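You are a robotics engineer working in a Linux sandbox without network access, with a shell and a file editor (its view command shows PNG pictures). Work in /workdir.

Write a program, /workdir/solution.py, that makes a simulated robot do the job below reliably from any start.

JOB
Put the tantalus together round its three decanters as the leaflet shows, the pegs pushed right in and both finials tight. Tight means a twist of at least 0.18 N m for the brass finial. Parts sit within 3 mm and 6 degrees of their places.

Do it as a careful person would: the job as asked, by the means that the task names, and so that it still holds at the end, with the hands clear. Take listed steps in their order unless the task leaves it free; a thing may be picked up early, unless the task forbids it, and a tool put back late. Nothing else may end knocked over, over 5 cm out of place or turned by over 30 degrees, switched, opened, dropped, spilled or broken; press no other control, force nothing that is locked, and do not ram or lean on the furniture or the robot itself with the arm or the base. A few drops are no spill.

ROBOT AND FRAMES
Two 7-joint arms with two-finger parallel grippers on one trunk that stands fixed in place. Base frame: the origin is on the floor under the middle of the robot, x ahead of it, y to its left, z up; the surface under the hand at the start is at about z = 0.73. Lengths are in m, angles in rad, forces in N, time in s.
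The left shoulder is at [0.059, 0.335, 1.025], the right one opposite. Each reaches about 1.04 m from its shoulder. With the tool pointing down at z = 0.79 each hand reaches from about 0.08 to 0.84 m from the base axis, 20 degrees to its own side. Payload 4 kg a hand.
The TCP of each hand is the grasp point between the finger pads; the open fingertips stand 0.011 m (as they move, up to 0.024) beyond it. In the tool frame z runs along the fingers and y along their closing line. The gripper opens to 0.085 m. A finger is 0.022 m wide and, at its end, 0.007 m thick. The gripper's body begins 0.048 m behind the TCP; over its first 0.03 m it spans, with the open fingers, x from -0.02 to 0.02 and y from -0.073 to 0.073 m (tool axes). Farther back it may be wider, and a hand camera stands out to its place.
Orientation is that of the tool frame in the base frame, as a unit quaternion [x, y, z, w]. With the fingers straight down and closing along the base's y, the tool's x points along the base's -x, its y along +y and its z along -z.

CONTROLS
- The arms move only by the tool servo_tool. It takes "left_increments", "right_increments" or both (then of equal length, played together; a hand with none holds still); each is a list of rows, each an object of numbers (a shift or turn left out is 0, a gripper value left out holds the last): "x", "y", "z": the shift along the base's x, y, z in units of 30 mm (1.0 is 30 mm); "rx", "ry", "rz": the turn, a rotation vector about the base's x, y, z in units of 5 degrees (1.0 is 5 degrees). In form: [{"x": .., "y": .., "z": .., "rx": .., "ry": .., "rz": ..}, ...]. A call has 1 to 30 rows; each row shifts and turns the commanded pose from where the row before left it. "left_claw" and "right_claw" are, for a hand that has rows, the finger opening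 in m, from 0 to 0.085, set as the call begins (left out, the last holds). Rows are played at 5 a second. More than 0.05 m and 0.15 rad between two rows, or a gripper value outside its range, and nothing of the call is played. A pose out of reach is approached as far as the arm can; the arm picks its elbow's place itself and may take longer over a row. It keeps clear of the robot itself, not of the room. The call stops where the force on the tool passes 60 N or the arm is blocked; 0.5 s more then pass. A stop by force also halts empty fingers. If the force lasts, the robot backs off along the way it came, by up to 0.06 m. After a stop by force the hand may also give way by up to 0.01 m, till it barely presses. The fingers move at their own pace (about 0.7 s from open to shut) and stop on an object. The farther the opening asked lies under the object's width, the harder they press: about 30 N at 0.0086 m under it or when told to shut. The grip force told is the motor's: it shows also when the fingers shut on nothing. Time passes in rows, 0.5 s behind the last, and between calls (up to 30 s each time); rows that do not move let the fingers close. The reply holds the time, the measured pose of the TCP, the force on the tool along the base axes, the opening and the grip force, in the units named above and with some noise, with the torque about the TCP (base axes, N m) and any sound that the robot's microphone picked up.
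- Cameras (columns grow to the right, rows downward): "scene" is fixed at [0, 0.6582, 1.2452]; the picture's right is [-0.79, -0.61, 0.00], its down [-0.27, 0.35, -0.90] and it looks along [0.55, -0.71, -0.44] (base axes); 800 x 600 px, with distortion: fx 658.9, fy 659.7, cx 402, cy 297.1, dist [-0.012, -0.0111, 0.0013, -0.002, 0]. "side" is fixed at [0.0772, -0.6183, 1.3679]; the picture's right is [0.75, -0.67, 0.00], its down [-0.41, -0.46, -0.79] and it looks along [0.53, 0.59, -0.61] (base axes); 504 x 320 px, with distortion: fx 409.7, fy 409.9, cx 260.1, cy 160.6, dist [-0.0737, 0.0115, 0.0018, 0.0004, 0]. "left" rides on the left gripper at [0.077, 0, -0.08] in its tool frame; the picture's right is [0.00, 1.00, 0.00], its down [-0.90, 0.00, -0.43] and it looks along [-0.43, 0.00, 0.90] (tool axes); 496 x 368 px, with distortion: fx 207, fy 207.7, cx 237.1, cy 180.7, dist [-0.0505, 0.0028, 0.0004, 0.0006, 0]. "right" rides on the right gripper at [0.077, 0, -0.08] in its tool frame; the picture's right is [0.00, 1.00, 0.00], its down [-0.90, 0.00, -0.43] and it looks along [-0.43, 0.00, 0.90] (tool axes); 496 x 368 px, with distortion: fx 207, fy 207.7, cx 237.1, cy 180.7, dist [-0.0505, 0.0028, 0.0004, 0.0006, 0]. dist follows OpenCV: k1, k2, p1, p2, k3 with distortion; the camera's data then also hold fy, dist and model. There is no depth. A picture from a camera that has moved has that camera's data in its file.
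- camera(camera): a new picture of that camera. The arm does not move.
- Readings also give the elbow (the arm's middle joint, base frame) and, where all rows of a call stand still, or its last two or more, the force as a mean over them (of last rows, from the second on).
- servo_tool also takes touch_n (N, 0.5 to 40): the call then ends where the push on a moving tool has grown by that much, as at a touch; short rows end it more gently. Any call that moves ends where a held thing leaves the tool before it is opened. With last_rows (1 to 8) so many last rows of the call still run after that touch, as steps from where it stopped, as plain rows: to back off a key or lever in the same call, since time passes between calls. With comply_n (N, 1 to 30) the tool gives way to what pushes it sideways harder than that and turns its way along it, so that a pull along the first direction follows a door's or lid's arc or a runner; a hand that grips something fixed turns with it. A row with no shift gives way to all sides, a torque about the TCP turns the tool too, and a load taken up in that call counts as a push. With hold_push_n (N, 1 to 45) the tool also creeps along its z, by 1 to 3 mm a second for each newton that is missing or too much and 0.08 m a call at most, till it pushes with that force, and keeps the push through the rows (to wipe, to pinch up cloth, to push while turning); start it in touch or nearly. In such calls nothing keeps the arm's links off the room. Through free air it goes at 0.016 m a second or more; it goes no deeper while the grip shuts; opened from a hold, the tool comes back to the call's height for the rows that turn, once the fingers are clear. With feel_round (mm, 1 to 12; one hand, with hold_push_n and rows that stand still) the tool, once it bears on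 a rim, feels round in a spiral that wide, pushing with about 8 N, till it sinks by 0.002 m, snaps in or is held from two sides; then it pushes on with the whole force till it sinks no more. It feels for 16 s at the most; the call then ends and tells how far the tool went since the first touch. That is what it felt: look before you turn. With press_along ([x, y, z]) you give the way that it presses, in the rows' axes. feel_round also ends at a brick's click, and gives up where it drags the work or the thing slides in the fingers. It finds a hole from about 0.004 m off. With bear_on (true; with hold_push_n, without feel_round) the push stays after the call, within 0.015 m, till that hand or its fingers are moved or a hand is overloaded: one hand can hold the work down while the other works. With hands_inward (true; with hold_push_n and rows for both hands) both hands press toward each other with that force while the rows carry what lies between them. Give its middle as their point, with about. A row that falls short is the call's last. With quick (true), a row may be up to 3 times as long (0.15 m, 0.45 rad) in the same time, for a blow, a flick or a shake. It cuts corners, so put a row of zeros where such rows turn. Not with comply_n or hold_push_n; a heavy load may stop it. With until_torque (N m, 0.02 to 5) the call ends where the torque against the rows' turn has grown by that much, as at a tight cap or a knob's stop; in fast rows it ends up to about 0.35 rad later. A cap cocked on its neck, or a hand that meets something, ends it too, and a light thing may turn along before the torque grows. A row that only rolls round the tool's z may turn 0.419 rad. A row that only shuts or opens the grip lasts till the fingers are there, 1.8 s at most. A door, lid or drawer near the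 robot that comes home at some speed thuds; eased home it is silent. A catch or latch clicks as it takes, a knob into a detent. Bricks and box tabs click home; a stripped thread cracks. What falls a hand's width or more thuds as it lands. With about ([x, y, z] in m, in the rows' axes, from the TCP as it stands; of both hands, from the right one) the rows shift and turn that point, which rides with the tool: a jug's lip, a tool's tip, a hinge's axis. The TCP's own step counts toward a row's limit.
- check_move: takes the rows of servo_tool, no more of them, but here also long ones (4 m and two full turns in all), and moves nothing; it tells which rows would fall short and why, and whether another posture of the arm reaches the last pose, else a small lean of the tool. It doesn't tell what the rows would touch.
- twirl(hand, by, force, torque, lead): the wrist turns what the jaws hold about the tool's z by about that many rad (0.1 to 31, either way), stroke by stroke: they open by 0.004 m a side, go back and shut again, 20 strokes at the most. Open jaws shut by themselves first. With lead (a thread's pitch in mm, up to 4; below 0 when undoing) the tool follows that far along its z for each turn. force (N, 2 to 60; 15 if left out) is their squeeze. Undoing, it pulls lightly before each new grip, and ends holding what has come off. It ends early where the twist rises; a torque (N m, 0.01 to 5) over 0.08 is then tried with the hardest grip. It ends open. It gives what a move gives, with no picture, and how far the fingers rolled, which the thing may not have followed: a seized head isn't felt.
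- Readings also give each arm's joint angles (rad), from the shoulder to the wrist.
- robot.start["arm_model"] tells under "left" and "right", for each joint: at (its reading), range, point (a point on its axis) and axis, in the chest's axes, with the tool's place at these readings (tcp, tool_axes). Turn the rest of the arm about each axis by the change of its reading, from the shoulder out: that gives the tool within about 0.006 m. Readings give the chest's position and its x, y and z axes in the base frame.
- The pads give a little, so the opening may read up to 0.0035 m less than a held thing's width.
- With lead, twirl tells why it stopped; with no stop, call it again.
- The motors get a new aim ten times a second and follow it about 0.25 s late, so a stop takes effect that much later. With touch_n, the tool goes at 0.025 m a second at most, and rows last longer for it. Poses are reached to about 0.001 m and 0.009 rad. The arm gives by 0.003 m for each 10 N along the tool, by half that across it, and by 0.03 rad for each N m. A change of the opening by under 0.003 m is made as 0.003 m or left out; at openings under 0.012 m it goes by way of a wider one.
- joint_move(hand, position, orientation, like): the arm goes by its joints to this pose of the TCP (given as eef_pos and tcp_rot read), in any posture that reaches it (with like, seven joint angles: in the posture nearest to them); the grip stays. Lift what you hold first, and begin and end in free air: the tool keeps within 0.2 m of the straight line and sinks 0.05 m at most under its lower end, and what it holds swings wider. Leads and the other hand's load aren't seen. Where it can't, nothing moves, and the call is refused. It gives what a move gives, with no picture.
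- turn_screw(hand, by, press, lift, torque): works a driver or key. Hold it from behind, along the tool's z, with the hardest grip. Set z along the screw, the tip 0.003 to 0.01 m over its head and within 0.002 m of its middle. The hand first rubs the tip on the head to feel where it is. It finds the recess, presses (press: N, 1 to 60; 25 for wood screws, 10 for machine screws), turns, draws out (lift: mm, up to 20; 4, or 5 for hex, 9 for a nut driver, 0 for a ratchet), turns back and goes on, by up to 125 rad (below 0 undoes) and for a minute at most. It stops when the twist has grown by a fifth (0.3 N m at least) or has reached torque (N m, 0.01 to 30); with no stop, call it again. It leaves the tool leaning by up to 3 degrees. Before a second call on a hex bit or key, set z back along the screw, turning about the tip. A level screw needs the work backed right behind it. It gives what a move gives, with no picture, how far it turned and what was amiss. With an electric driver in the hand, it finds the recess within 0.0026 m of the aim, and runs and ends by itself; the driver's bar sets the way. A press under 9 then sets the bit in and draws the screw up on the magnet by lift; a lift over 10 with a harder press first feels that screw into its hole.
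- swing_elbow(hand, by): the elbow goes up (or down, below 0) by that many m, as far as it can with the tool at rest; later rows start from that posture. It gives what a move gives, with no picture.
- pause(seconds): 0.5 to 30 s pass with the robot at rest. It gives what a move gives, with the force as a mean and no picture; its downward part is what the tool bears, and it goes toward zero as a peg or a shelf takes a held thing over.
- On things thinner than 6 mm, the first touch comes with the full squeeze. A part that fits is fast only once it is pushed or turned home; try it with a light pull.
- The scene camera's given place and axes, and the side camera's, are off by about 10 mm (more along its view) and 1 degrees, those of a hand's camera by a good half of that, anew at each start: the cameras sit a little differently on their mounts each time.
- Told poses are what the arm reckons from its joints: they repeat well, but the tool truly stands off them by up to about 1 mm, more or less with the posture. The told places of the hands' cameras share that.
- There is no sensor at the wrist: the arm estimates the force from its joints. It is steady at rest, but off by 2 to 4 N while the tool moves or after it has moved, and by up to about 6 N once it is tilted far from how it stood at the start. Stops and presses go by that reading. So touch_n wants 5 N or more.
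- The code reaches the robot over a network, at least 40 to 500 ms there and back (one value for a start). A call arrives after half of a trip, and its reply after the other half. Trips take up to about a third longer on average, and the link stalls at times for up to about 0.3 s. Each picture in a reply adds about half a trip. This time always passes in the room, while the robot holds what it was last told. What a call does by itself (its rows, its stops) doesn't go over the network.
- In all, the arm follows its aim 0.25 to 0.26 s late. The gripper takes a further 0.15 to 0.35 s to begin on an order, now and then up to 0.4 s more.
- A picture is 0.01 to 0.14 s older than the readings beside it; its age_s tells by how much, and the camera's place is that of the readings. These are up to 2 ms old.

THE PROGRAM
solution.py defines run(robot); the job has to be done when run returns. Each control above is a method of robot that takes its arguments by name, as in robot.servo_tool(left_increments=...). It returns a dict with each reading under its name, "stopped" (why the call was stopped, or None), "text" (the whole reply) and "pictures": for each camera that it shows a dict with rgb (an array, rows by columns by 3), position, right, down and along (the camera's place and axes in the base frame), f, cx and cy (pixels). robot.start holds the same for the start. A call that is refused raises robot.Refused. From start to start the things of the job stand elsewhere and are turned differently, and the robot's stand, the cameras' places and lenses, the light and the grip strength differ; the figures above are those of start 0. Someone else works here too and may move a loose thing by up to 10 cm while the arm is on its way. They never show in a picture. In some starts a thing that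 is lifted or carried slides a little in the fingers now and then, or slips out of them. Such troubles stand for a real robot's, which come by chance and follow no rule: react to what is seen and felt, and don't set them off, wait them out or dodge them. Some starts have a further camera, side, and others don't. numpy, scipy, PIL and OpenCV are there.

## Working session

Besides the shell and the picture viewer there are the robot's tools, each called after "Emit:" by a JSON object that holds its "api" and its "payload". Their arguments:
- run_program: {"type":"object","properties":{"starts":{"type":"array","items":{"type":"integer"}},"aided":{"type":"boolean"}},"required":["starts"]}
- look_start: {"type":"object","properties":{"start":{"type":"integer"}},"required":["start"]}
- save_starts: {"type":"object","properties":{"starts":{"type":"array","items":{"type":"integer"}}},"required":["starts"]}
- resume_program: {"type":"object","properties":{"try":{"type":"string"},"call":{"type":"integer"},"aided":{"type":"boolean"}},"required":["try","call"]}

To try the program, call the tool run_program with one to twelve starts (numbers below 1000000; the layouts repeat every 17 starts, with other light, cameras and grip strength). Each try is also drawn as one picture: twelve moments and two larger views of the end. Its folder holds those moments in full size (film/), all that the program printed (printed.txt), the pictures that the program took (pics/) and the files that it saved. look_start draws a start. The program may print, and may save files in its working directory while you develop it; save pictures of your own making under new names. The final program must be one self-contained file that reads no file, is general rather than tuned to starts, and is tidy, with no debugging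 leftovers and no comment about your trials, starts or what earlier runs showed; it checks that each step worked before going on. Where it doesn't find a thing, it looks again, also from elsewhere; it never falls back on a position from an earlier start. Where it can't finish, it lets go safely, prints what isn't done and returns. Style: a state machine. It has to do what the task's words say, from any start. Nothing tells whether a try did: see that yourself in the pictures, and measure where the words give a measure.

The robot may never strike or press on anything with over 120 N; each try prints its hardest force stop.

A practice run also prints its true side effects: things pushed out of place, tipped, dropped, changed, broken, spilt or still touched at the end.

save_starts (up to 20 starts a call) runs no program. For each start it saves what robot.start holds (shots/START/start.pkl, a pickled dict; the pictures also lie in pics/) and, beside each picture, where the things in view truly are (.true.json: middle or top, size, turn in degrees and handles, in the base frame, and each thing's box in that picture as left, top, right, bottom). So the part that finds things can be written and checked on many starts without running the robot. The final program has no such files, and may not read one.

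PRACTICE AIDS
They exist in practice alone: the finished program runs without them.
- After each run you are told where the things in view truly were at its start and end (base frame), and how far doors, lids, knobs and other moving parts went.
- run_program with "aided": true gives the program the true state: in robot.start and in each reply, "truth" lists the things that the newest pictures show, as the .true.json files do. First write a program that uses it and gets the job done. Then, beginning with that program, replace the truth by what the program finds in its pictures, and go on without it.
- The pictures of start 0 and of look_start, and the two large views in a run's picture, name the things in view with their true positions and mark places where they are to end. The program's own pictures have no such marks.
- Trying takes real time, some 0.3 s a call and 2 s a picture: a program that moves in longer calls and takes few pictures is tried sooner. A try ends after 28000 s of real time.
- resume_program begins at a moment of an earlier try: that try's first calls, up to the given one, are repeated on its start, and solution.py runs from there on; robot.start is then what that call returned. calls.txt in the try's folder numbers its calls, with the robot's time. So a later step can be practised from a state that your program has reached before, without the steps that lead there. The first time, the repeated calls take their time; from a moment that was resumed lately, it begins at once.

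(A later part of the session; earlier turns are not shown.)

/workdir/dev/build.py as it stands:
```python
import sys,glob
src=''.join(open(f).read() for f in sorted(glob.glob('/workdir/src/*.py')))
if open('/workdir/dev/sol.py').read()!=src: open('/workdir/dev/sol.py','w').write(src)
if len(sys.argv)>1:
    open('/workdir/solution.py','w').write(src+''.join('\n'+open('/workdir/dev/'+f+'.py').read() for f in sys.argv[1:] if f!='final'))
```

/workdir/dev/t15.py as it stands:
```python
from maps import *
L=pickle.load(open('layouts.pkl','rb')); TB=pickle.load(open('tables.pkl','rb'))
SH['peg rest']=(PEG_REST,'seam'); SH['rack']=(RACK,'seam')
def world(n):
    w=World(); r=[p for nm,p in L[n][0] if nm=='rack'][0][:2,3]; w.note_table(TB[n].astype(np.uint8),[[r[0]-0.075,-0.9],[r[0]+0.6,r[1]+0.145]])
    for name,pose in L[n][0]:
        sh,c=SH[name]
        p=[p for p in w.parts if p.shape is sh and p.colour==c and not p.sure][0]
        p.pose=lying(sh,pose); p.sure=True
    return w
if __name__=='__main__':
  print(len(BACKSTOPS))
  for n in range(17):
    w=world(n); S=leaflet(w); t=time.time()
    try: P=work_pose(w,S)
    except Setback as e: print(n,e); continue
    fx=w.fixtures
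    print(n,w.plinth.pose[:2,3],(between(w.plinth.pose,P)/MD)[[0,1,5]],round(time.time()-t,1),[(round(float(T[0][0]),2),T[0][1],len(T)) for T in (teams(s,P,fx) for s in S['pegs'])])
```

```bash
cd /workdir && cat src/c_search.py src/f_robot.py
```

```text
# ---------------------------------------------------------------- finding the parts

CORNER, CELL, CELLS = np.array([0.1, -0.9, TABLE]), np.array([5, 5, 8]) * MM, (220, 300, 19)
FLOOR = (CORNER + CELL * grid(*map(np.arange, CELLS[:2]), [0])).reshape(*CELLS[:2], 3)


def to_cells(points):
    """The indices of the floor cells under points."""
    cells = np.round((points[..., :2] - CORNER[:2]) / CELL[:2]).astype(int)
    return tuple(np.moveaxis(cells.clip(0, np.array(CELLS[:2]) - 1), -1, 0))


def footprints(parts):
    """The mask of the floor cells that lie under parts."""
    mask = np.zeros(CELLS[:2], np.uint8)
    for part in parts:
        rows, columns = to_cells(apply(part.pose, part.shape.skin))
        cv2.fillConvexPoly(mask, cv2.convexHull(np.c_[columns, rows].astype(np.int32)), 1)
    return mask


def table_light(views):
    """The colour of the lit table top, which fills most of the space ahead of the robot."""
    points = grid(np.arange(0.5, 0.7, 0.01), np.arange(-0.5, 0.2, 0.01), [TABLE])
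    found = []
    for view in views:
        pixels = view.project(points)
        found.append(view.sample(view.light, pixels[None])[0][view.shows(points, pixels)])
    found = np.vstack(found)
    return np.median(found[found[:, 1] >= np.median(found[:, 1])], axis=0)


class Volume:
    """Cells over the table, each with how far the views agree that it shows each colour."""

    def __init__(self, views):
        self.cells = np.zeros((len(COLOURS), *CELLS), np.float16)
        for k in range(CELLS[2]):
            layer = FLOOR + Z * k * CELL[2]
            total = sum(view.sample(view.colours, view.project(layer), cv2.INTER_NEAREST)
                        / np.float32(255) for view in views)
            self.cells[..., k] = np.moveaxis(total[..., :-1] / (total[..., -1:] + 0.3), -1, 0)

    def table_top(self):
        """The mask of the floor cells where the table is bare, and two opposite corners of it."""
        seen = self.cells[COLOURS.index("table"), :, :, 0].astype(np.float32)
        bare = cv2.morphologyEx((seen > 0.6).astype(np.uint8), cv2.MORPH_OPEN, np.ones((5, 5)))
        _, labels = cv2.connectedComponents(cv2.dilate(bare, np.ones((9, 9))))
        bare *= labels == np.bincount(labels[bare > 0], minlength=1).argmax()
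        rows = cv2.morphologyEx(bare, cv2.MORPH_OPEN, np.ones((13, 13))).any(1)
        places = FLOOR[rows][:, seen[rows].sum(0) > rows.sum() / 4, :2]
        if not places.size:
            raise Setback("the table is not in view")
        return bare, np.array([places[0, 0], places[-1, -1]])

    def take_out(self, part):
        """Empty the cells that a known part accounts for."""
        near = norm(FLOOR[..., :2] - part.centre[:2], axis=-1) < norm(part.shape.half) + 0.01
        points = FLOOR[near][:, None] + np.outer(np.arange(CELLS[2]) * CELL[2], Z)
        free = part.shape.distance(apply(inv(part.pose), points)) > 4 * MM
        self.cells[COLOURS.index(part.colour)][near] *= free

    def candidates(self, part, rest, places, count):
        """Poses, at some of the places, in which the part fills cells of its colour and no others."""
        cells = self.cells[COLOURS.index(part.colour)].astype(np.float32)
        strides = np.array(cells.strides) // cells.itemsize
        reach = np.ones([2 * int(part.shape.half.min() / CELL[0] + 1) + 1] * 2)
        low = cv2.dilate(cells[..., :7].max(-1), reach) > 0.2
        places = places[(cells[..., 12] > 0.15 if part.shape is LEAFLET else low)[to_cells(places)]]
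        starts = np.round((places - CORNER) / CELL).astype(int) @ strides

        def scores(which, probes):
            filled, spilt = (cells.take(starts[which, None] + p, mode="clip") for p in probes)
            return filled.mean(1) - spilt.mean(1)

        points = [apply(rest, p) for p in part.shape.probes(part.colour)]
        points = [p[(p[:, 2] > -3 * MM) & (p[:, 2] < 0.14)] for p in points]
        ways = int(np.clip(norm(points[0][:, :2], axis=1).max() / (2 * MM), 16, 90))
        found, chosen = [], []
        for heading in headings(part.shape, rest, ways):
            probes = [np.round(apply(heading, p) / CELL).astype(int) @ strides for p in points]
            best = np.argsort(-scores(slice(None), [p[::7] for p in probes]))[:150]
            found += [(score, places[k], heading @ rest) for score, k in zip(scores(best, probes), best)]
        for score, place, way in sorted(found, key=lambda entry: -entry[0])[:1500]:
            if score > 0.08 and len(chosen) < count and not any(
                    norm(p - place) < 0.02 and w[:, 2] @ way[:, 2] > 0 for p, w in chosen):
                chosen.append((place, way))
        return [shift(place) @ way for place, way in chosen]


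def headings(shape, rest, count):
    """Turns about the vertical; a round part that stands on end needs but one."""
    count = 1 if shape.round and abs(rest[2, 2]) > 0.99 else count
    return turn(np.outer(np.arange(count) * 2 * np.pi / count, Z))


def agreement(part, pose, views, others):
    """How much of what the views show of a part, taken to be at a pose, has its colour."""
    points = apply(pose, part.shape.probes(part.colour)[0])
    total = np.zeros(len(COLOURS) + 1)
    for view in views:
        pixels = view.project(points)
        seen = view.shows(points, pixels, others)
        total += view.sample(view.colours, pixels[None], cv2.INTER_NEAREST)[0][seen].sum(0) / 255
    return total[COLOURS.index(part.colour)] / (total[-1] + 2)


def lying(shape, pose):
    """A pose turned about the part's axis so that its y is level, where that changes nothing."""
    if not shape.round:
        return pose
    level = np.cross(Z, pose[:3, 2]) if abs(pose[2, 2]) < 0.99 else Y - pose[:3, 2] * pose[1, 2]
    result = pose.copy()
    result[:3, :2] = np.c_[np.cross(unit(level), pose[:3, 2]), unit(level)]
    return result


def at_rest(shape, pose):
    """The nearest pose in which the shape rests on the table."""
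    pose = lying(shape, pose)
    rests = [rest @ spin for rest in shape.rests for spin in (UPRIGHT, turn(Z * np.pi))]
    rest = max(rests, key=lambda T: T[2, :3] @ pose[2, :3])
    level = pose[:3, :3] @ rest[:3, :3].T
    heading = np.arctan2(level[1, 0] - level[0, 1], level[0, 0] + level[1, 1])
    return shift([*apply(pose, shape.middle)[0, :2], TABLE]) @ turn(Z * heading) @ rest


def resting(shape, pose):
    """Whether a pose is one in which the shape rests on the table."""
    return stride(between(shape.like(at_rest(shape, pose), pose), pose)) < MM


def slid(shape, pose, shifts):
    """A pose shifted level along the shape's length, by each of some amounts."""
    return shift(np.outer(shifts, pose[:3, shape.half.argmax()] * (1, 1, 0))) @ pose


def stride(steps):
    """How far any point of a hand or a part moves, roughly, for shifts and turns."""
    return norm(steps[..., :3], axis=-1) + 0.15 * norm(steps[..., 3:], axis=-1)


ORDER = ("green", "red", "blue")
FLAT_TOPPED = (PLINTH, RACK, PEG_REST)
IN_GROOVE = shift(np.array([-47, 0, 16.3]) * MM) @ turn(Y * np.pi / 2)
GROOVES = [turn(Z * way) @ shift(Y * y * MM) @ IN_GROOVE for way in (0, np.pi) for y in (-28, 28)]
FOUND, FARTHEST = 0.35, 0.95
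SLIDE_MARGINS = {POST: 0.08, BAR: 0.08, PEG: 0.12, DECANTER: 0.1, STOPPER: 0.13, FINIAL: 0.2}


class World:
    """What is known of the table and of the things on it."""

    def __init__(self):
        self.plinth, self.bar = Part("plinth", PLINTH, "wood"), Part("bar", BAR, "wood")
        self.posts = [Part("post", POST, "wood") for _ in range(2)]
        self.pegs = [Part("peg", PEG, "brass") for _ in range(2)]
        self.finials = [Part("finial", FINIAL, "brass") for _ in range(2)]
        self.decanters = [Part(f"{colour} decanter", DECANTER, colour) for colour in ORDER]
        self.stoppers = [Part(f"{colour} stopper", STOPPER, colour) for colour in ORDER]
        self.peg_rest, self.lamps = Part("peg rest", PEG_REST, "seam"), Part("wall lamps", LAMPS, "brass")
        self.fixtures = [Part("leaflet", LEAFLET, "paper"), Part("rack", RACK, "seam"), self.peg_rest, self.lamps]
        self.pieces = [self.bar, *self.posts, *self.decanters, *self.stoppers,
                       *self.pegs, *self.finials]
        self.parts = [self.plinth, *self.fixtures, *self.pieces]
        self.table, self.top = np.zeros(CELLS[:2], np.uint8), np.zeros((0, 2))

    def note_table(self, bare, corners):
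        """Add to what is known of the table: the mask of its free cells and its corners.

        The wall lamps that overhang it are counted from its near left corner.
        """
        corners = np.vstack([self.top, corners])
        self.top = np.array([corners.min(0), corners.max(0)])
        self.table |= bare & self.over_table(FLOOR, 0.01)
        self.put(self.lamps, shift([*self.top.diagonal(), TABLE]))

    def over_table(self, points, margin):
        return ((points[..., :2] > self.top[0] - margin) & (points[..., :2] < self.top[1] + margin)).all(-1)

    def around(self, *left_out):
        """The things whose place is known, but for some."""
        return [part for part in self.parts if part.sure and part not in left_out]

    def loose(self):
        return [part for part in self.pieces if part.sure and not part.slot]

    def clearance(self, parts):
        """For each floor cell, the distance to parts, to unknown things and to the table's rim."""
        free = np.pad(self.table & self.over_table(FLOOR, -0.01) & (1 - footprints(parts)), 1)
        return cv2.distanceTransform(free, cv2.DIST_L2, 5)[1:-1, 1:-1] * CELL[0]

    def ground(self, area):
        """The places in an area where a thing could lie: on the table, and on other things."""
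        heights = np.where(self.over_table(FLOOR, 0.005), 0.0, -1.0)
        for part in self.around():
            near = footprints([part]) > 0
            local = apply(inv(part.pose), FLOOR[near] + 5 * MM * Z)
            top = np.full(len(local), part.shape.high[2] if part.shape in FLAT_TOPPED else -1)
            for x, y, radius, floor in part.shape.holes if part is self.plinth else ():
                top[norm(local[:, :2] - (x, y), axis=1) < radius] = floor
            heights[near] = np.where(part.shape.distance(local) < 0, top, heights[near])
        places = FLOOR + heights[..., None] * Z
        return places[area & (heights == 0)], places[area & (heights > 0)]

    def put(self, part, pose):
        """Note a part's pose; what is fitted to the plinth goes with it."""
        for rider in self.pieces if part is self.plinth else ():
            if rider.slot:
                rider.pose = pose @ inv(part.pose) @ rider.pose
        part.pose, part.sure = pose, True

    def best_views(self, part, pose, views):
        """The five views that show a part at a pose best, of those that show a good deal of it."""
        points, others = apply(pose, part.shape.probes(part.colour)[0][::4]), self.around(part)
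        shown = {view: view.shows(points, view.project(points), others).mean() for view in views}
        return sorted((view for view in views if shown[view] > 0.15),
                      key=lambda view: -shown[view] / norm(view.pose[:3, 3] - points.mean(0)))[:5]

    def refit(self, part, pose, views, reach=8, firmness=LEVEL, mounts=()):
        """Fit a part from a pose on; gives the new pose and how well it matches, up to 1."""
        others = self.around(part)
        flat = firmness is LEVEL and resting(part.shape, pose)
        pose, share = fit_edges(views, part.shape, pose, firmness, others, reach, mounts)
        pose = at_rest(part.shape, pose) if flat else lying(part.shape, pose)
        enough = 0.25 if part.colour == "seam" else 0.67
        return pose, share * np.sqrt(min(1, agreement(part, pose, views, others) / enough))

    def follow_up(self, part, views, near=LEVEL, far=LEVEL):
        """Fit a part where it is thought to be or, if that matches clearly better, farther off.

        Cut glass shows so many edges that a free fit matches it almost anywhere, while the
        outline of a decanter shows only in part. A long part that has been shifted along
        itself still half matches where it was.
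        """
        def wide_fit(start):
            return self.refit(part, self.refit(part, start, views, 16, far)[0], views, 3, far)

        margin = 0.08 if far is LEVEL else 0.35 if part.colour in ORDER else 0.18
        fits = [(*self.refit(part, part.pose, views, 3, near), 0), (*wide_fit(part.pose), margin)]
        if far is LEVEL and part.colour == "wood" and fits[1][1] < 0.75:
            fits += [(*wide_fit(start), 0.2) for start in slid(part.shape, part.pose, np.linspace(-0.1, 0.1, 12))]
        pose, quality, _ = max(fits, key=lambda fit: fit[1] - fit[2])
        return part.shape.like(pose, part.pose), quality * (1.5 if part.shape is DECANTER else 1)

    def follow_load(self, part, view, taken_at):
        """The pose of a part in the fingers: where it was, or slid down between the pads.

        It may have slid as the tool stands now, as it stood at the taking, or on the way.
        """
        firmness = doubt(HELD_WOOD if part.colour == "wood" else HELD, view.tool)
        ups = [view.tool[:3, :3] @ unit(tool[2, :3] * (1, 0, 1)) for tool in (view.tool, taken_at)]
        ups = ups[:1] if ups[0] @ ups[1] > 0.9 else [*ups, unit(sum(ups))]
        best, best_merit = part.pose, FOUND
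        for sag, up in [(0, Z), *itertools.product((1.5, 3, 4.5, *range(6, 40, 2)), ups)]:
            if sag > 10 and best_merit > 0.6:
                break
            pose, quality = self.refit(part, shift(-sag * MM * up) @ part.pose, [view], 3, firmness)
            merit = quality - (SLIDE_MARGINS[part.shape] + 0.007 * sag if sag else 0)
            if merit > best_merit:
                best, best_merit = pose if sag or part.colour not in ORDER else part.pose, merit
        return part.shape.like(best, part.pose)

    def find_upright(self, part, pose, views):
        """Note just where a post or a decanter stands in the plinth, if the views show that."""
        if part.shape is DECANTER:
            pose, quality = fit_mouth(views, pose, self.around(part))
        else:
            pose, quality = fit_edges(views, POST, pose, STANDING, self.around(part), 4)
        if quality > (0.25 if part.shape is DECANTER else 0.4):
            part.pose = pose

    def reorient(self, part, views):
        """Try every way in which a part can lie where it was found, and keep the best match."""
        height = max(0, apply(part.pose, part.shape.skin)[:, 2].min() - TABLE)
        place = shift([*part.centre[:2], TABLE + height * (height > 4 * MM)])
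        fits = [self.refit(part, part.pose, views)]
        for rest in part.shape.rests if part.shape in (STOPPER, FINIAL) else ():
            fits += [self.refit(part, place @ heading @ rest, views) for heading in headings(part.shape, rest, 8)]
        pose = max(fits, key=lambda fit: fit[1])[0]
        level = self.refit(part, pose, views, 4)
        propped = self.refit(part, self.refit(part, pose, views, 6, PROPPED)[0], views, 4, PROPPED)
        part.pose, quality = propped if propped[1] > level[1] + 0.1 else level
        part.sure = quality > FOUND

    def guesses(self, part, volume, area):
        """Poses that a part may be in, with their odds, the likeliest kinds first."""
        on_table, raised = self.ground(area & (part.shape is LEAFLET or FLOOR[..., 0] < FARTHEST))
        if part.shape is PEG and self.peg_rest.sure:
            yield from ((1.2, self.peg_rest.pose @ groove) for groove in GROOVES)
        if part is self.peg_rest:
            for peg in volume.candidates(self.pegs[0], IN_GROOVE, on_table, 3):
                yield from ((1.2, peg @ inv(groove)) for groove in GROOVES[:2])
        if part.pose is not None:
            yield from ((1, pose) for pose in (part.pose, *part.dropped_in))
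        usual, *unusual = part.shape.rests
        kinds = [(1, usual, on_table, 5), *((0.75, rest, on_table, 3) for rest in unusual)]
        if part in self.pieces:
            kinds += [(0.65, rest, raised, 2) for rest in part.shape.rests]
        for odds, rest, places, count in kinds:
            yield from ((odds, pose) for pose in volume.candidates(part, rest, places, count))

    def search(self, wanted, views, volume, area=True):
        """Look for parts in an area, or all over the table; those that are found become sure."""
        for part in self.around():
            volume.take_out(part)
        for part in wanted:
            odds, pose = self.best_guess(part, self.guesses(part, volume, area), views)
            if odds and part.shape in (POST, BAR, PEG):
                middle = shift(apply(pose, part.shape.middle)[0])
                ways, shifts = (pose, middle @ turn(Z * np.pi) @ inv(middle) @ pose), np.arange(-2, 3) * 11 * MM
                rivals = [(odds, start) for way in ways for start in slid(part.shape, way, shifts)]
                odds, pose = self.best_guess(part, rivals, views)
            if odds:
                self.put(part, part.shape.like(pose, turn(Z * -np.pi / 2)) if part is self.plinth else pose)
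                volume.take_out(part)

    def best_guess(self, part, guesses, views):
        """The odds and the fitted pose of the guess that matches best; odds of 0 if none does."""
        best, best_merit = (0, None), 0
        for odds, pose in guesses:
            if best_merit > 0.8 * odds and odds < min(1, best[0]):
                break
            near = self.best_views(part, pose, views)
            for pixels in (8, 8, 4):
                pose, quality = self.refit(part, pose, near, pixels)
            if quality > FOUND and odds * quality > best_merit and self.has_room(part, pose):
                best, best_merit = (odds, pose), odds * quality
        return best

    def has_room(self, part, pose):
        """Whether a part could be at a pose without lying within another."""
        points = apply(pose, part.shape.probes(part.colour)[0])
        return all((other.shape.distance(apply(inv(other.pose), points)) < -MM).mean() < 0.15
                   for other in self.around(part, self.peg_rest))


# ---------------------------------------------------------------- the robot

ROW_UNITS = np.repeat((30 * MM, 5 * DEG), 3)
OPEN, GIVE_ALONG = 85 * MM, 0.25 * MM


def to_rows(poses):
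    steps = (between(a, b) / ROW_UNITS for a, b in zip(poses, poses[1:]))
    return [dict(zip(("x", "y", "z", "rx", "ry", "rz"), map(float, step))) for step in steps]


def straight(start, goal, count):
    """Evenly spaced poses along the straight way to a goal."""
    motion = between(start, goal)
    return [moved(start, motion * (k + 1) / count) for k in range(count)]


def backed(tool, by=HOVER):
    """A tool pose drawn back along the fingers."""
    return tool @ shift(-Z * by)


class Arm:
    """One arm: its last readings, its camera and the part that it holds.

    grip is the tool's pose in the frame of the load, and taken_at its pose when it took the load.
    While the hand is in among things, way_back holds the free pose that it came from. A folded
    wrist is bent the other way round, and swivel is the turn of the upper arm, which is 0 with
    the elbow at its highest.
    """

    def __init__(self, hand, start):
        self.hand = hand
        self.load = self.grip = self.taken_at = self.way_back = None
        self.read(start)
        self.mount = np.eye(4)
        self.camera_in_tool = inv(self.pose) @ camera_pose(start["pictures"][hand])

    def read(self, reply):
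        self.pose = shift(reply[self.hand + "_eef_pos"])
        self.pose[:3, :3] = Rotation.from_quat(reply[self.hand + "_tcp_rot"]).as_matrix()
        joints = reply[self.hand + "_joint angles"]
        self.twist, self.folded = np.pi - OUTWARD[self.hand] * joints[6], joints[5] < 0
        self.swivel, self.width = abs(joints[2]), reply[self.hand + "_width"]
        self.force = np.array(reply.get(self.hand + "_mean force", reply[self.hand + "_force"]))
        if self.load:
            self.load.pose = self.pose @ inv(self.grip)

    @property
    def state(self):
        return to_states(self.hand, self.pose, None if self.folded else self.twist)

    @property
    def tangled(self):
        return self.folded or self.swivel > 1.6

    def spheres(self, opening=None):
        """What moves with the tool: the hand, also at a new opening, and its load."""
        spheres = [hand_spheres(width) for width in (self.width, opening) if width is not None]
        if self.load:
            spheres.append(self.load.shape.spheres(self.grip))
        return np.vstack(spheres)


class Rig:
    """Both arms, moved along lists of tool poses."""

    def __init__(self, robot):
        self.robot = robot
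        self.arms = {hand: Arm(hand, robot.start) for hand in HANDS}

    def other(self, arm):
        return self.arms[HANDS[1 - HANDS.index(arm.hand)]]

    def call(self, control, **arguments):
        """Use a control and take its readings in; gives the reply."""
        try:
            reply = getattr(self.robot, control)(**arguments)
        except self.robot.Refused as refusal:
            raise Setback(f"{control} was refused: {refusal}") from refusal
        for arm in self.arms.values():
            arm.read(reply)
        for arm in self.arms.values():
            if arm.load and ("left the tool" in (reply["stopped"] or "") or arm.width < 4 * MM):
                lost, arm.load = arm.load, None
                lost.sure = False
                raise Setback(f"the {lost.name} slipped out of the fingers")
        return reply

    def play(self, paths, claw=None, still=2, **options):
        """Move arms through equally long lists of poses; tells whether a touch ended the move."""
        rows = {arm: to_rows([arm.pose, *poses]) + [{"x": 0.0}] * still for arm, poses in paths.items()}
        for first in range(0, max(map(len, rows.values())), 30):
            for arm in rows:
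                options[arm.hand + "_increments"] = rows[arm][first:first + 30]
                if claw is not None:
                    options[arm.hand + "_claw"] = float(np.clip(claw, 0, OPEN))
            stopped = self.call("servo_tool", **options)["stopped"]
            if stopped and "as much as was asked" in stopped:
                return True
            if stopped:
                raise (Blocked if "blocked" in stopped else Setback)(stopped)
        return False

    def slide(self, arm, goal, step=15 * MM, **options):
        """Go straight to a tool pose; tells whether a touch ended the move."""
        motion = between(arm.pose, goal)
        count = int(max(norm(motion[:3]) / step, norm(motion[3:]) / min(0.12, 6 * step))) + 1
        return self.play({arm: straight(arm.pose, goal, count)}, **options)

    def settle(self, arm, goal):
        """Go to a near tool pose in free air, correcting for what the joints fall short by."""
        for _ in range(4):
            error = stride(between(arm.pose, goal) * (1, 1, 1, 0.4, 0.4, 0.4))
            if error < 0.6 * MM or self.slide(arm, goal, 5 * MM, touch_n=12):
                break

    def creep(self, arm, goal, what):
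        """Go straight and slowly to a tool pose where nothing should be met."""
        if self.slide(arm, goal, 5 * MM, touch_n=10):
            raise Setback(f"the {arm.hand} hand met something on its way to the {what}")

    def lower(self, arm, goal):
        """Go down to a tool pose, and a little beyond, unless the load bears; tells whether it does."""
        free = arm.force[2]
        bears = (self.slide(arm, goal, 4 * MM, touch_n=7)
                 or self.slide(arm, shift(-6 * MM * Z) @ goal, 2 * MM, touch_n=7))
        self.play({arm: []}, still=3)
        if arm.force[2] - free > 5:
            self.slide(arm, shift(Z * GIVE_ALONG * (arm.force[2] - free - 3)) @ arm.pose)
        return bears

    def push(self, arm, ahead, distance, limit, stay=None):
        """Push step by step, by a distance or up to a force, and ease off again.

        The hand that is to stay backs the work and keeps its place. Gives how far the push
        went, and the force at its end.
        """
        starts = {each: each.pose for each in (arm, stay) if each}
        free, step = arm.force, (6 if stay else 2.5) * MM

        def gone():
            moves = [between(start, each.pose)[:3] @ ahead for each, start in starts.items()]
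            return moves[0] - sum(moves[1:])

        def force():
            return (free - arm.force) @ ahead

        def advance(by):
            goals = {**starts, arm: shift(ahead * (gone() + by)) @ starts[arm]}
            self.play({each: straight(each.pose, goal, 3) for each, goal in goals.items()}, still=3)

        try:
            for _ in range(45):
                if gone() > distance - MM or force() > limit:
                    break
                advance(min(step, distance - gone() + 1.5 * MM))
            result = gone(), force()
        except Blocked:
            result = gone(), np.inf
        for _ in range(15):
            if force() > 4:
                advance(-step * min(1, force() / 8))
        return result

    def set_claw(self, arm, opening):
        self.play({arm: []}, claw=opening, still=5)

    def can_follow(self, arm, path):
        """Whether the robot itself finds that the arm gets along a path of states."""
        lengths = stride(np.diff(path, axis=0)) + 1e-6
        counts = 1 + ((30 - len(lengths)) * lengths / lengths.sum()).astype(int)
        states = [np.linspace(a, b, n + 1)[1:] for a, b, n in zip(path, path[1:], counts)]
        rows = to_rows([arm.pose, *to_poses(np.vstack(states))])
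        try:
            reply = self.robot.check_move(**{arm.hand + "_increments": rows})
        except self.robot.Refused:
            return False
        return not any("would fall short" in key for key in reply)

    def follow(self, arm, path, claw=None):
        """Travel along a path of states, easing into each corner; a blocked arm goes back."""
        step = (30 if arm.load else 42) * MM
        poses = []
        for a, b in zip(path, path[1:]):
            count = int(max(norm(b[:3] - a[:3]) / step, norm(b[3:] - a[3:]) / 0.135)) + 1
            shares = np.r_[0.5:count, count, count] / count
            poses += list(to_poses(a + np.outer(shares, b - a)))
        try:
            self.play({arm: poses}, claw=claw, still=1)
        except Blocked:
            reached = np.argmin([stride(between(arm.pose, pose)) for pose in poses])
            self.play({arm: [*poses[:reached][::-1], to_poses(path[0])]})
            raise
        if stride(between(arm.pose, poses[-1])) > 6 * MM:
            self.slide(arm, poses[-1])
        if stride(between(arm.pose, poses[-1])) > 6 * MM:
            raise Setback(f"the {arm.hand} arm fell short of its goal")

    def look(self, arm):
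        picture = self.robot.camera(camera=arm.hand)["pictures"][arm.hand]
        arm.pose = camera_pose(picture) @ inv(arm.camera_in_tool)
        if arm.load:
            arm.load.pose = arm.pose @ inv(arm.grip)
        return View(picture, arm.mount, arm.pose, arm.width, arm.load)
```

```bash
cd /workdir && ls /tmp/map_023* && python3 -c "
import cv2,numpy as np
ims=[cv2.imread(f'/tmp/map_023_start{n}.png') for n in (28,37,22,29)]
print([i.shape for i in ims])
cv2.imwrite('view/a.png',np.vstack([np.hstack(ims[:2]),np.hstack(ims[2:])]))"
```

```text
/tmp/map_023_start22.png
/tmp/map_023_start27.png
/tmp/map_023_start28.png
/tmp/map_023_start29.png
/tmp/map_023_start30.png
/tmp/map_023_start33.png
/tmp/map_023_start37.png
/tmp/map_023_start40.png
[(374, 510, 3), (374, 510, 3), (374, 510, 3), (374, 510, 3)]
```

View /workdir/view/a.png

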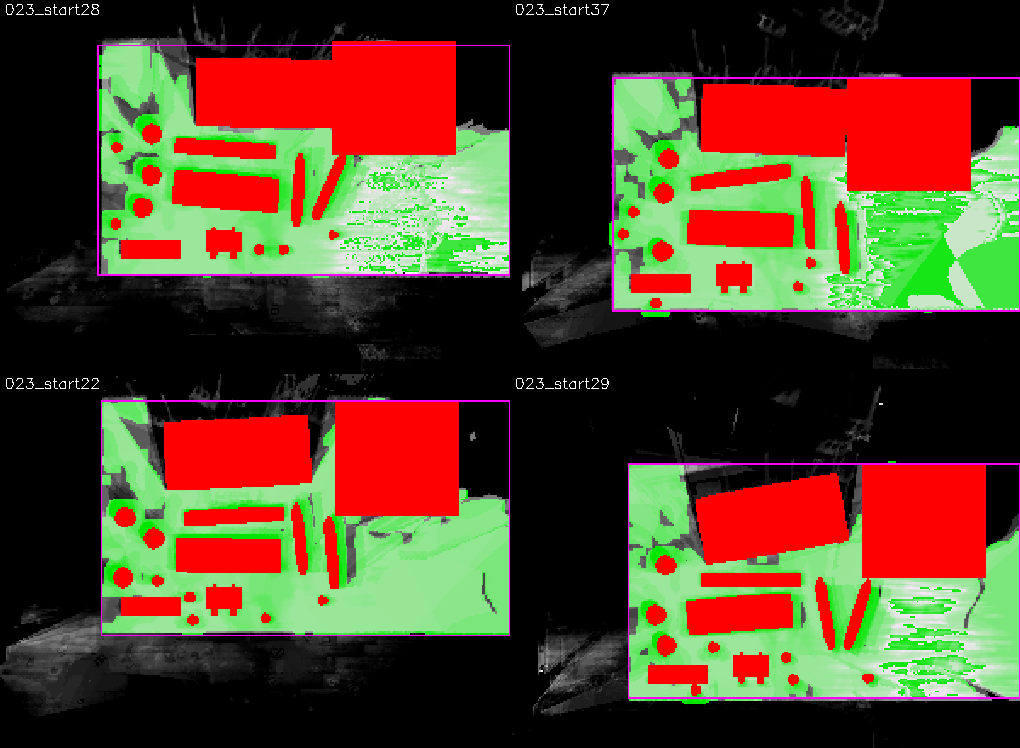

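```bash
cd /workdir && sleep 150; cat /tmp/mockall.txt; cat /tmp/m1.txt /tmp/m2.txt | cut -c1-160
```

```text
The tantalus is together.
== 0: sim 953 s, calls 225, cpu 43, leeway 0.14 barR* posR posR* posR stoR* stoR* pegR finR* pegL decL decL decL stoL stoR stoR barR finL finR {}
The tantalus is together.
== 1: sim 943 s, calls 219, cpu 31, leeway 0.07 barR* posR posR stoR* pegL stoR* pegL decL decL decR stoR stoR stoR barR finL* finL finR {}
The tantalus is together.
== 2: sim 997 s, calls 236, cpu 28, leeway -0.07 barR* posR posR* posL decR* pegL stoR* finR* pegL decL decR decR stoR stoR stoR barR finR finR* finR {}
The tantalus is together.
== 3: sim 996 s, calls 233, cpu 24, leeway 0.15 barR* posR posR* posL decR* decL* pegR pegL decR decL decL stoR stoL stoL barR finR finL* finR {}
The tantalus is together.
== 4: sim 976 s, calls 227, cpu 22, leeway -0.01 barR* posR posR* posR pegL finR* pegL decL decL decL stoL stoR stoL barR finL* finL finR {}
The tantalus is together.
== 9: sim 954 s, calls 220, cpu 22, leeway -0.09 barR* posR posR* posL stoR* stoR* pegR pegL decL decL decL stoR stoR stoR barR finL finR {}
The tantalus is together.
== 10: sim 947 s, calls 220, cpu 16, leeway -0.26 barR* posR posR* posR stoR* pegR stoR* pegL decL decL decL stoL stoR stoR barR finL finR {}
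The tantalus is together.
== 11: sim 956 s, calls 219, cpu 21, leeway -0.01 barR* posR posR* posR pegL finR* stoR* pegL decL decL decL stoL stoR stoL barR finR finR {}
The tantalus is together.
== 12: sim 996 s, calls 237, cpu 16, leeway 0.01 barR* posR posR* posL decR* stoL* pegL finR* pegL decR decL decL stoL stoL stoL barR finR* finR finR {}
The tantalus is together.
== 13: sim 964 s, calls 227, cpu 26, leeway 0.06 barR* posR posR* posR stoR* pegR finR* pegL decL decL decL stoR stoL stoL barR finR* finL finR {}
The tantalus is together.
== 14: sim 990 s, calls 233, cpu 27, leeway -0.32 barR* posR posR* posL decR* stoR* decL* pegR pegL decL decR decL stoL stoL stoR barR finL finR {}
The tantalus is together.
== 15: sim 962 s, calls 227, cpu 27, leeway -0.29 barR* posR posR* posR decR* pegL finR* finR* pegL decR decL decR stoR stoR stoR barR finR finR {}
```

```bash
cd /workdir && sleep 60; while pgrep -f mock.py >/dev/null; do sleep 5; done; cut -c1-160 /tmp/mockall.txt | sed -n '6,9p;17p'; python3 dev/build.py hook && cp -r src backup/src_024
```

```text
== 5: sim 964 s, calls 227, cpu 20, leeway 0.03 barR* posR* posR* posR posR stoR* stoR* pegL pegL decL decL decL stoR stoR stoR barR finL finR {}
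== 6: sim 938 s, calls 217, cpu 22, leeway 0.08 barR* posR posR* posR stoR* pegL pegL decL decL decR stoR stoR stoR barR finR* finL finR {}
== 7: sim 879 s, calls 201, cpu 23, leeway -0.36 barR* posR posR* posR pegL pegL decL decL decL stoR stoR stoR barR finL finR {}
== 8: sim 990 s, calls 235, cpu 23, leeway 0.17 barR* posR posR* posR stoR* stoL* pegL finR* pegL decR decL decL stoR stoR stoR barR finR* finL finR {}
== 16: sim 922 s, calls 214, cpu 32, leeway 0.19 barR* posR posR* posR stoR* pegL pegL decL decL decR stoR stoL stoL barR finL finR {}
```

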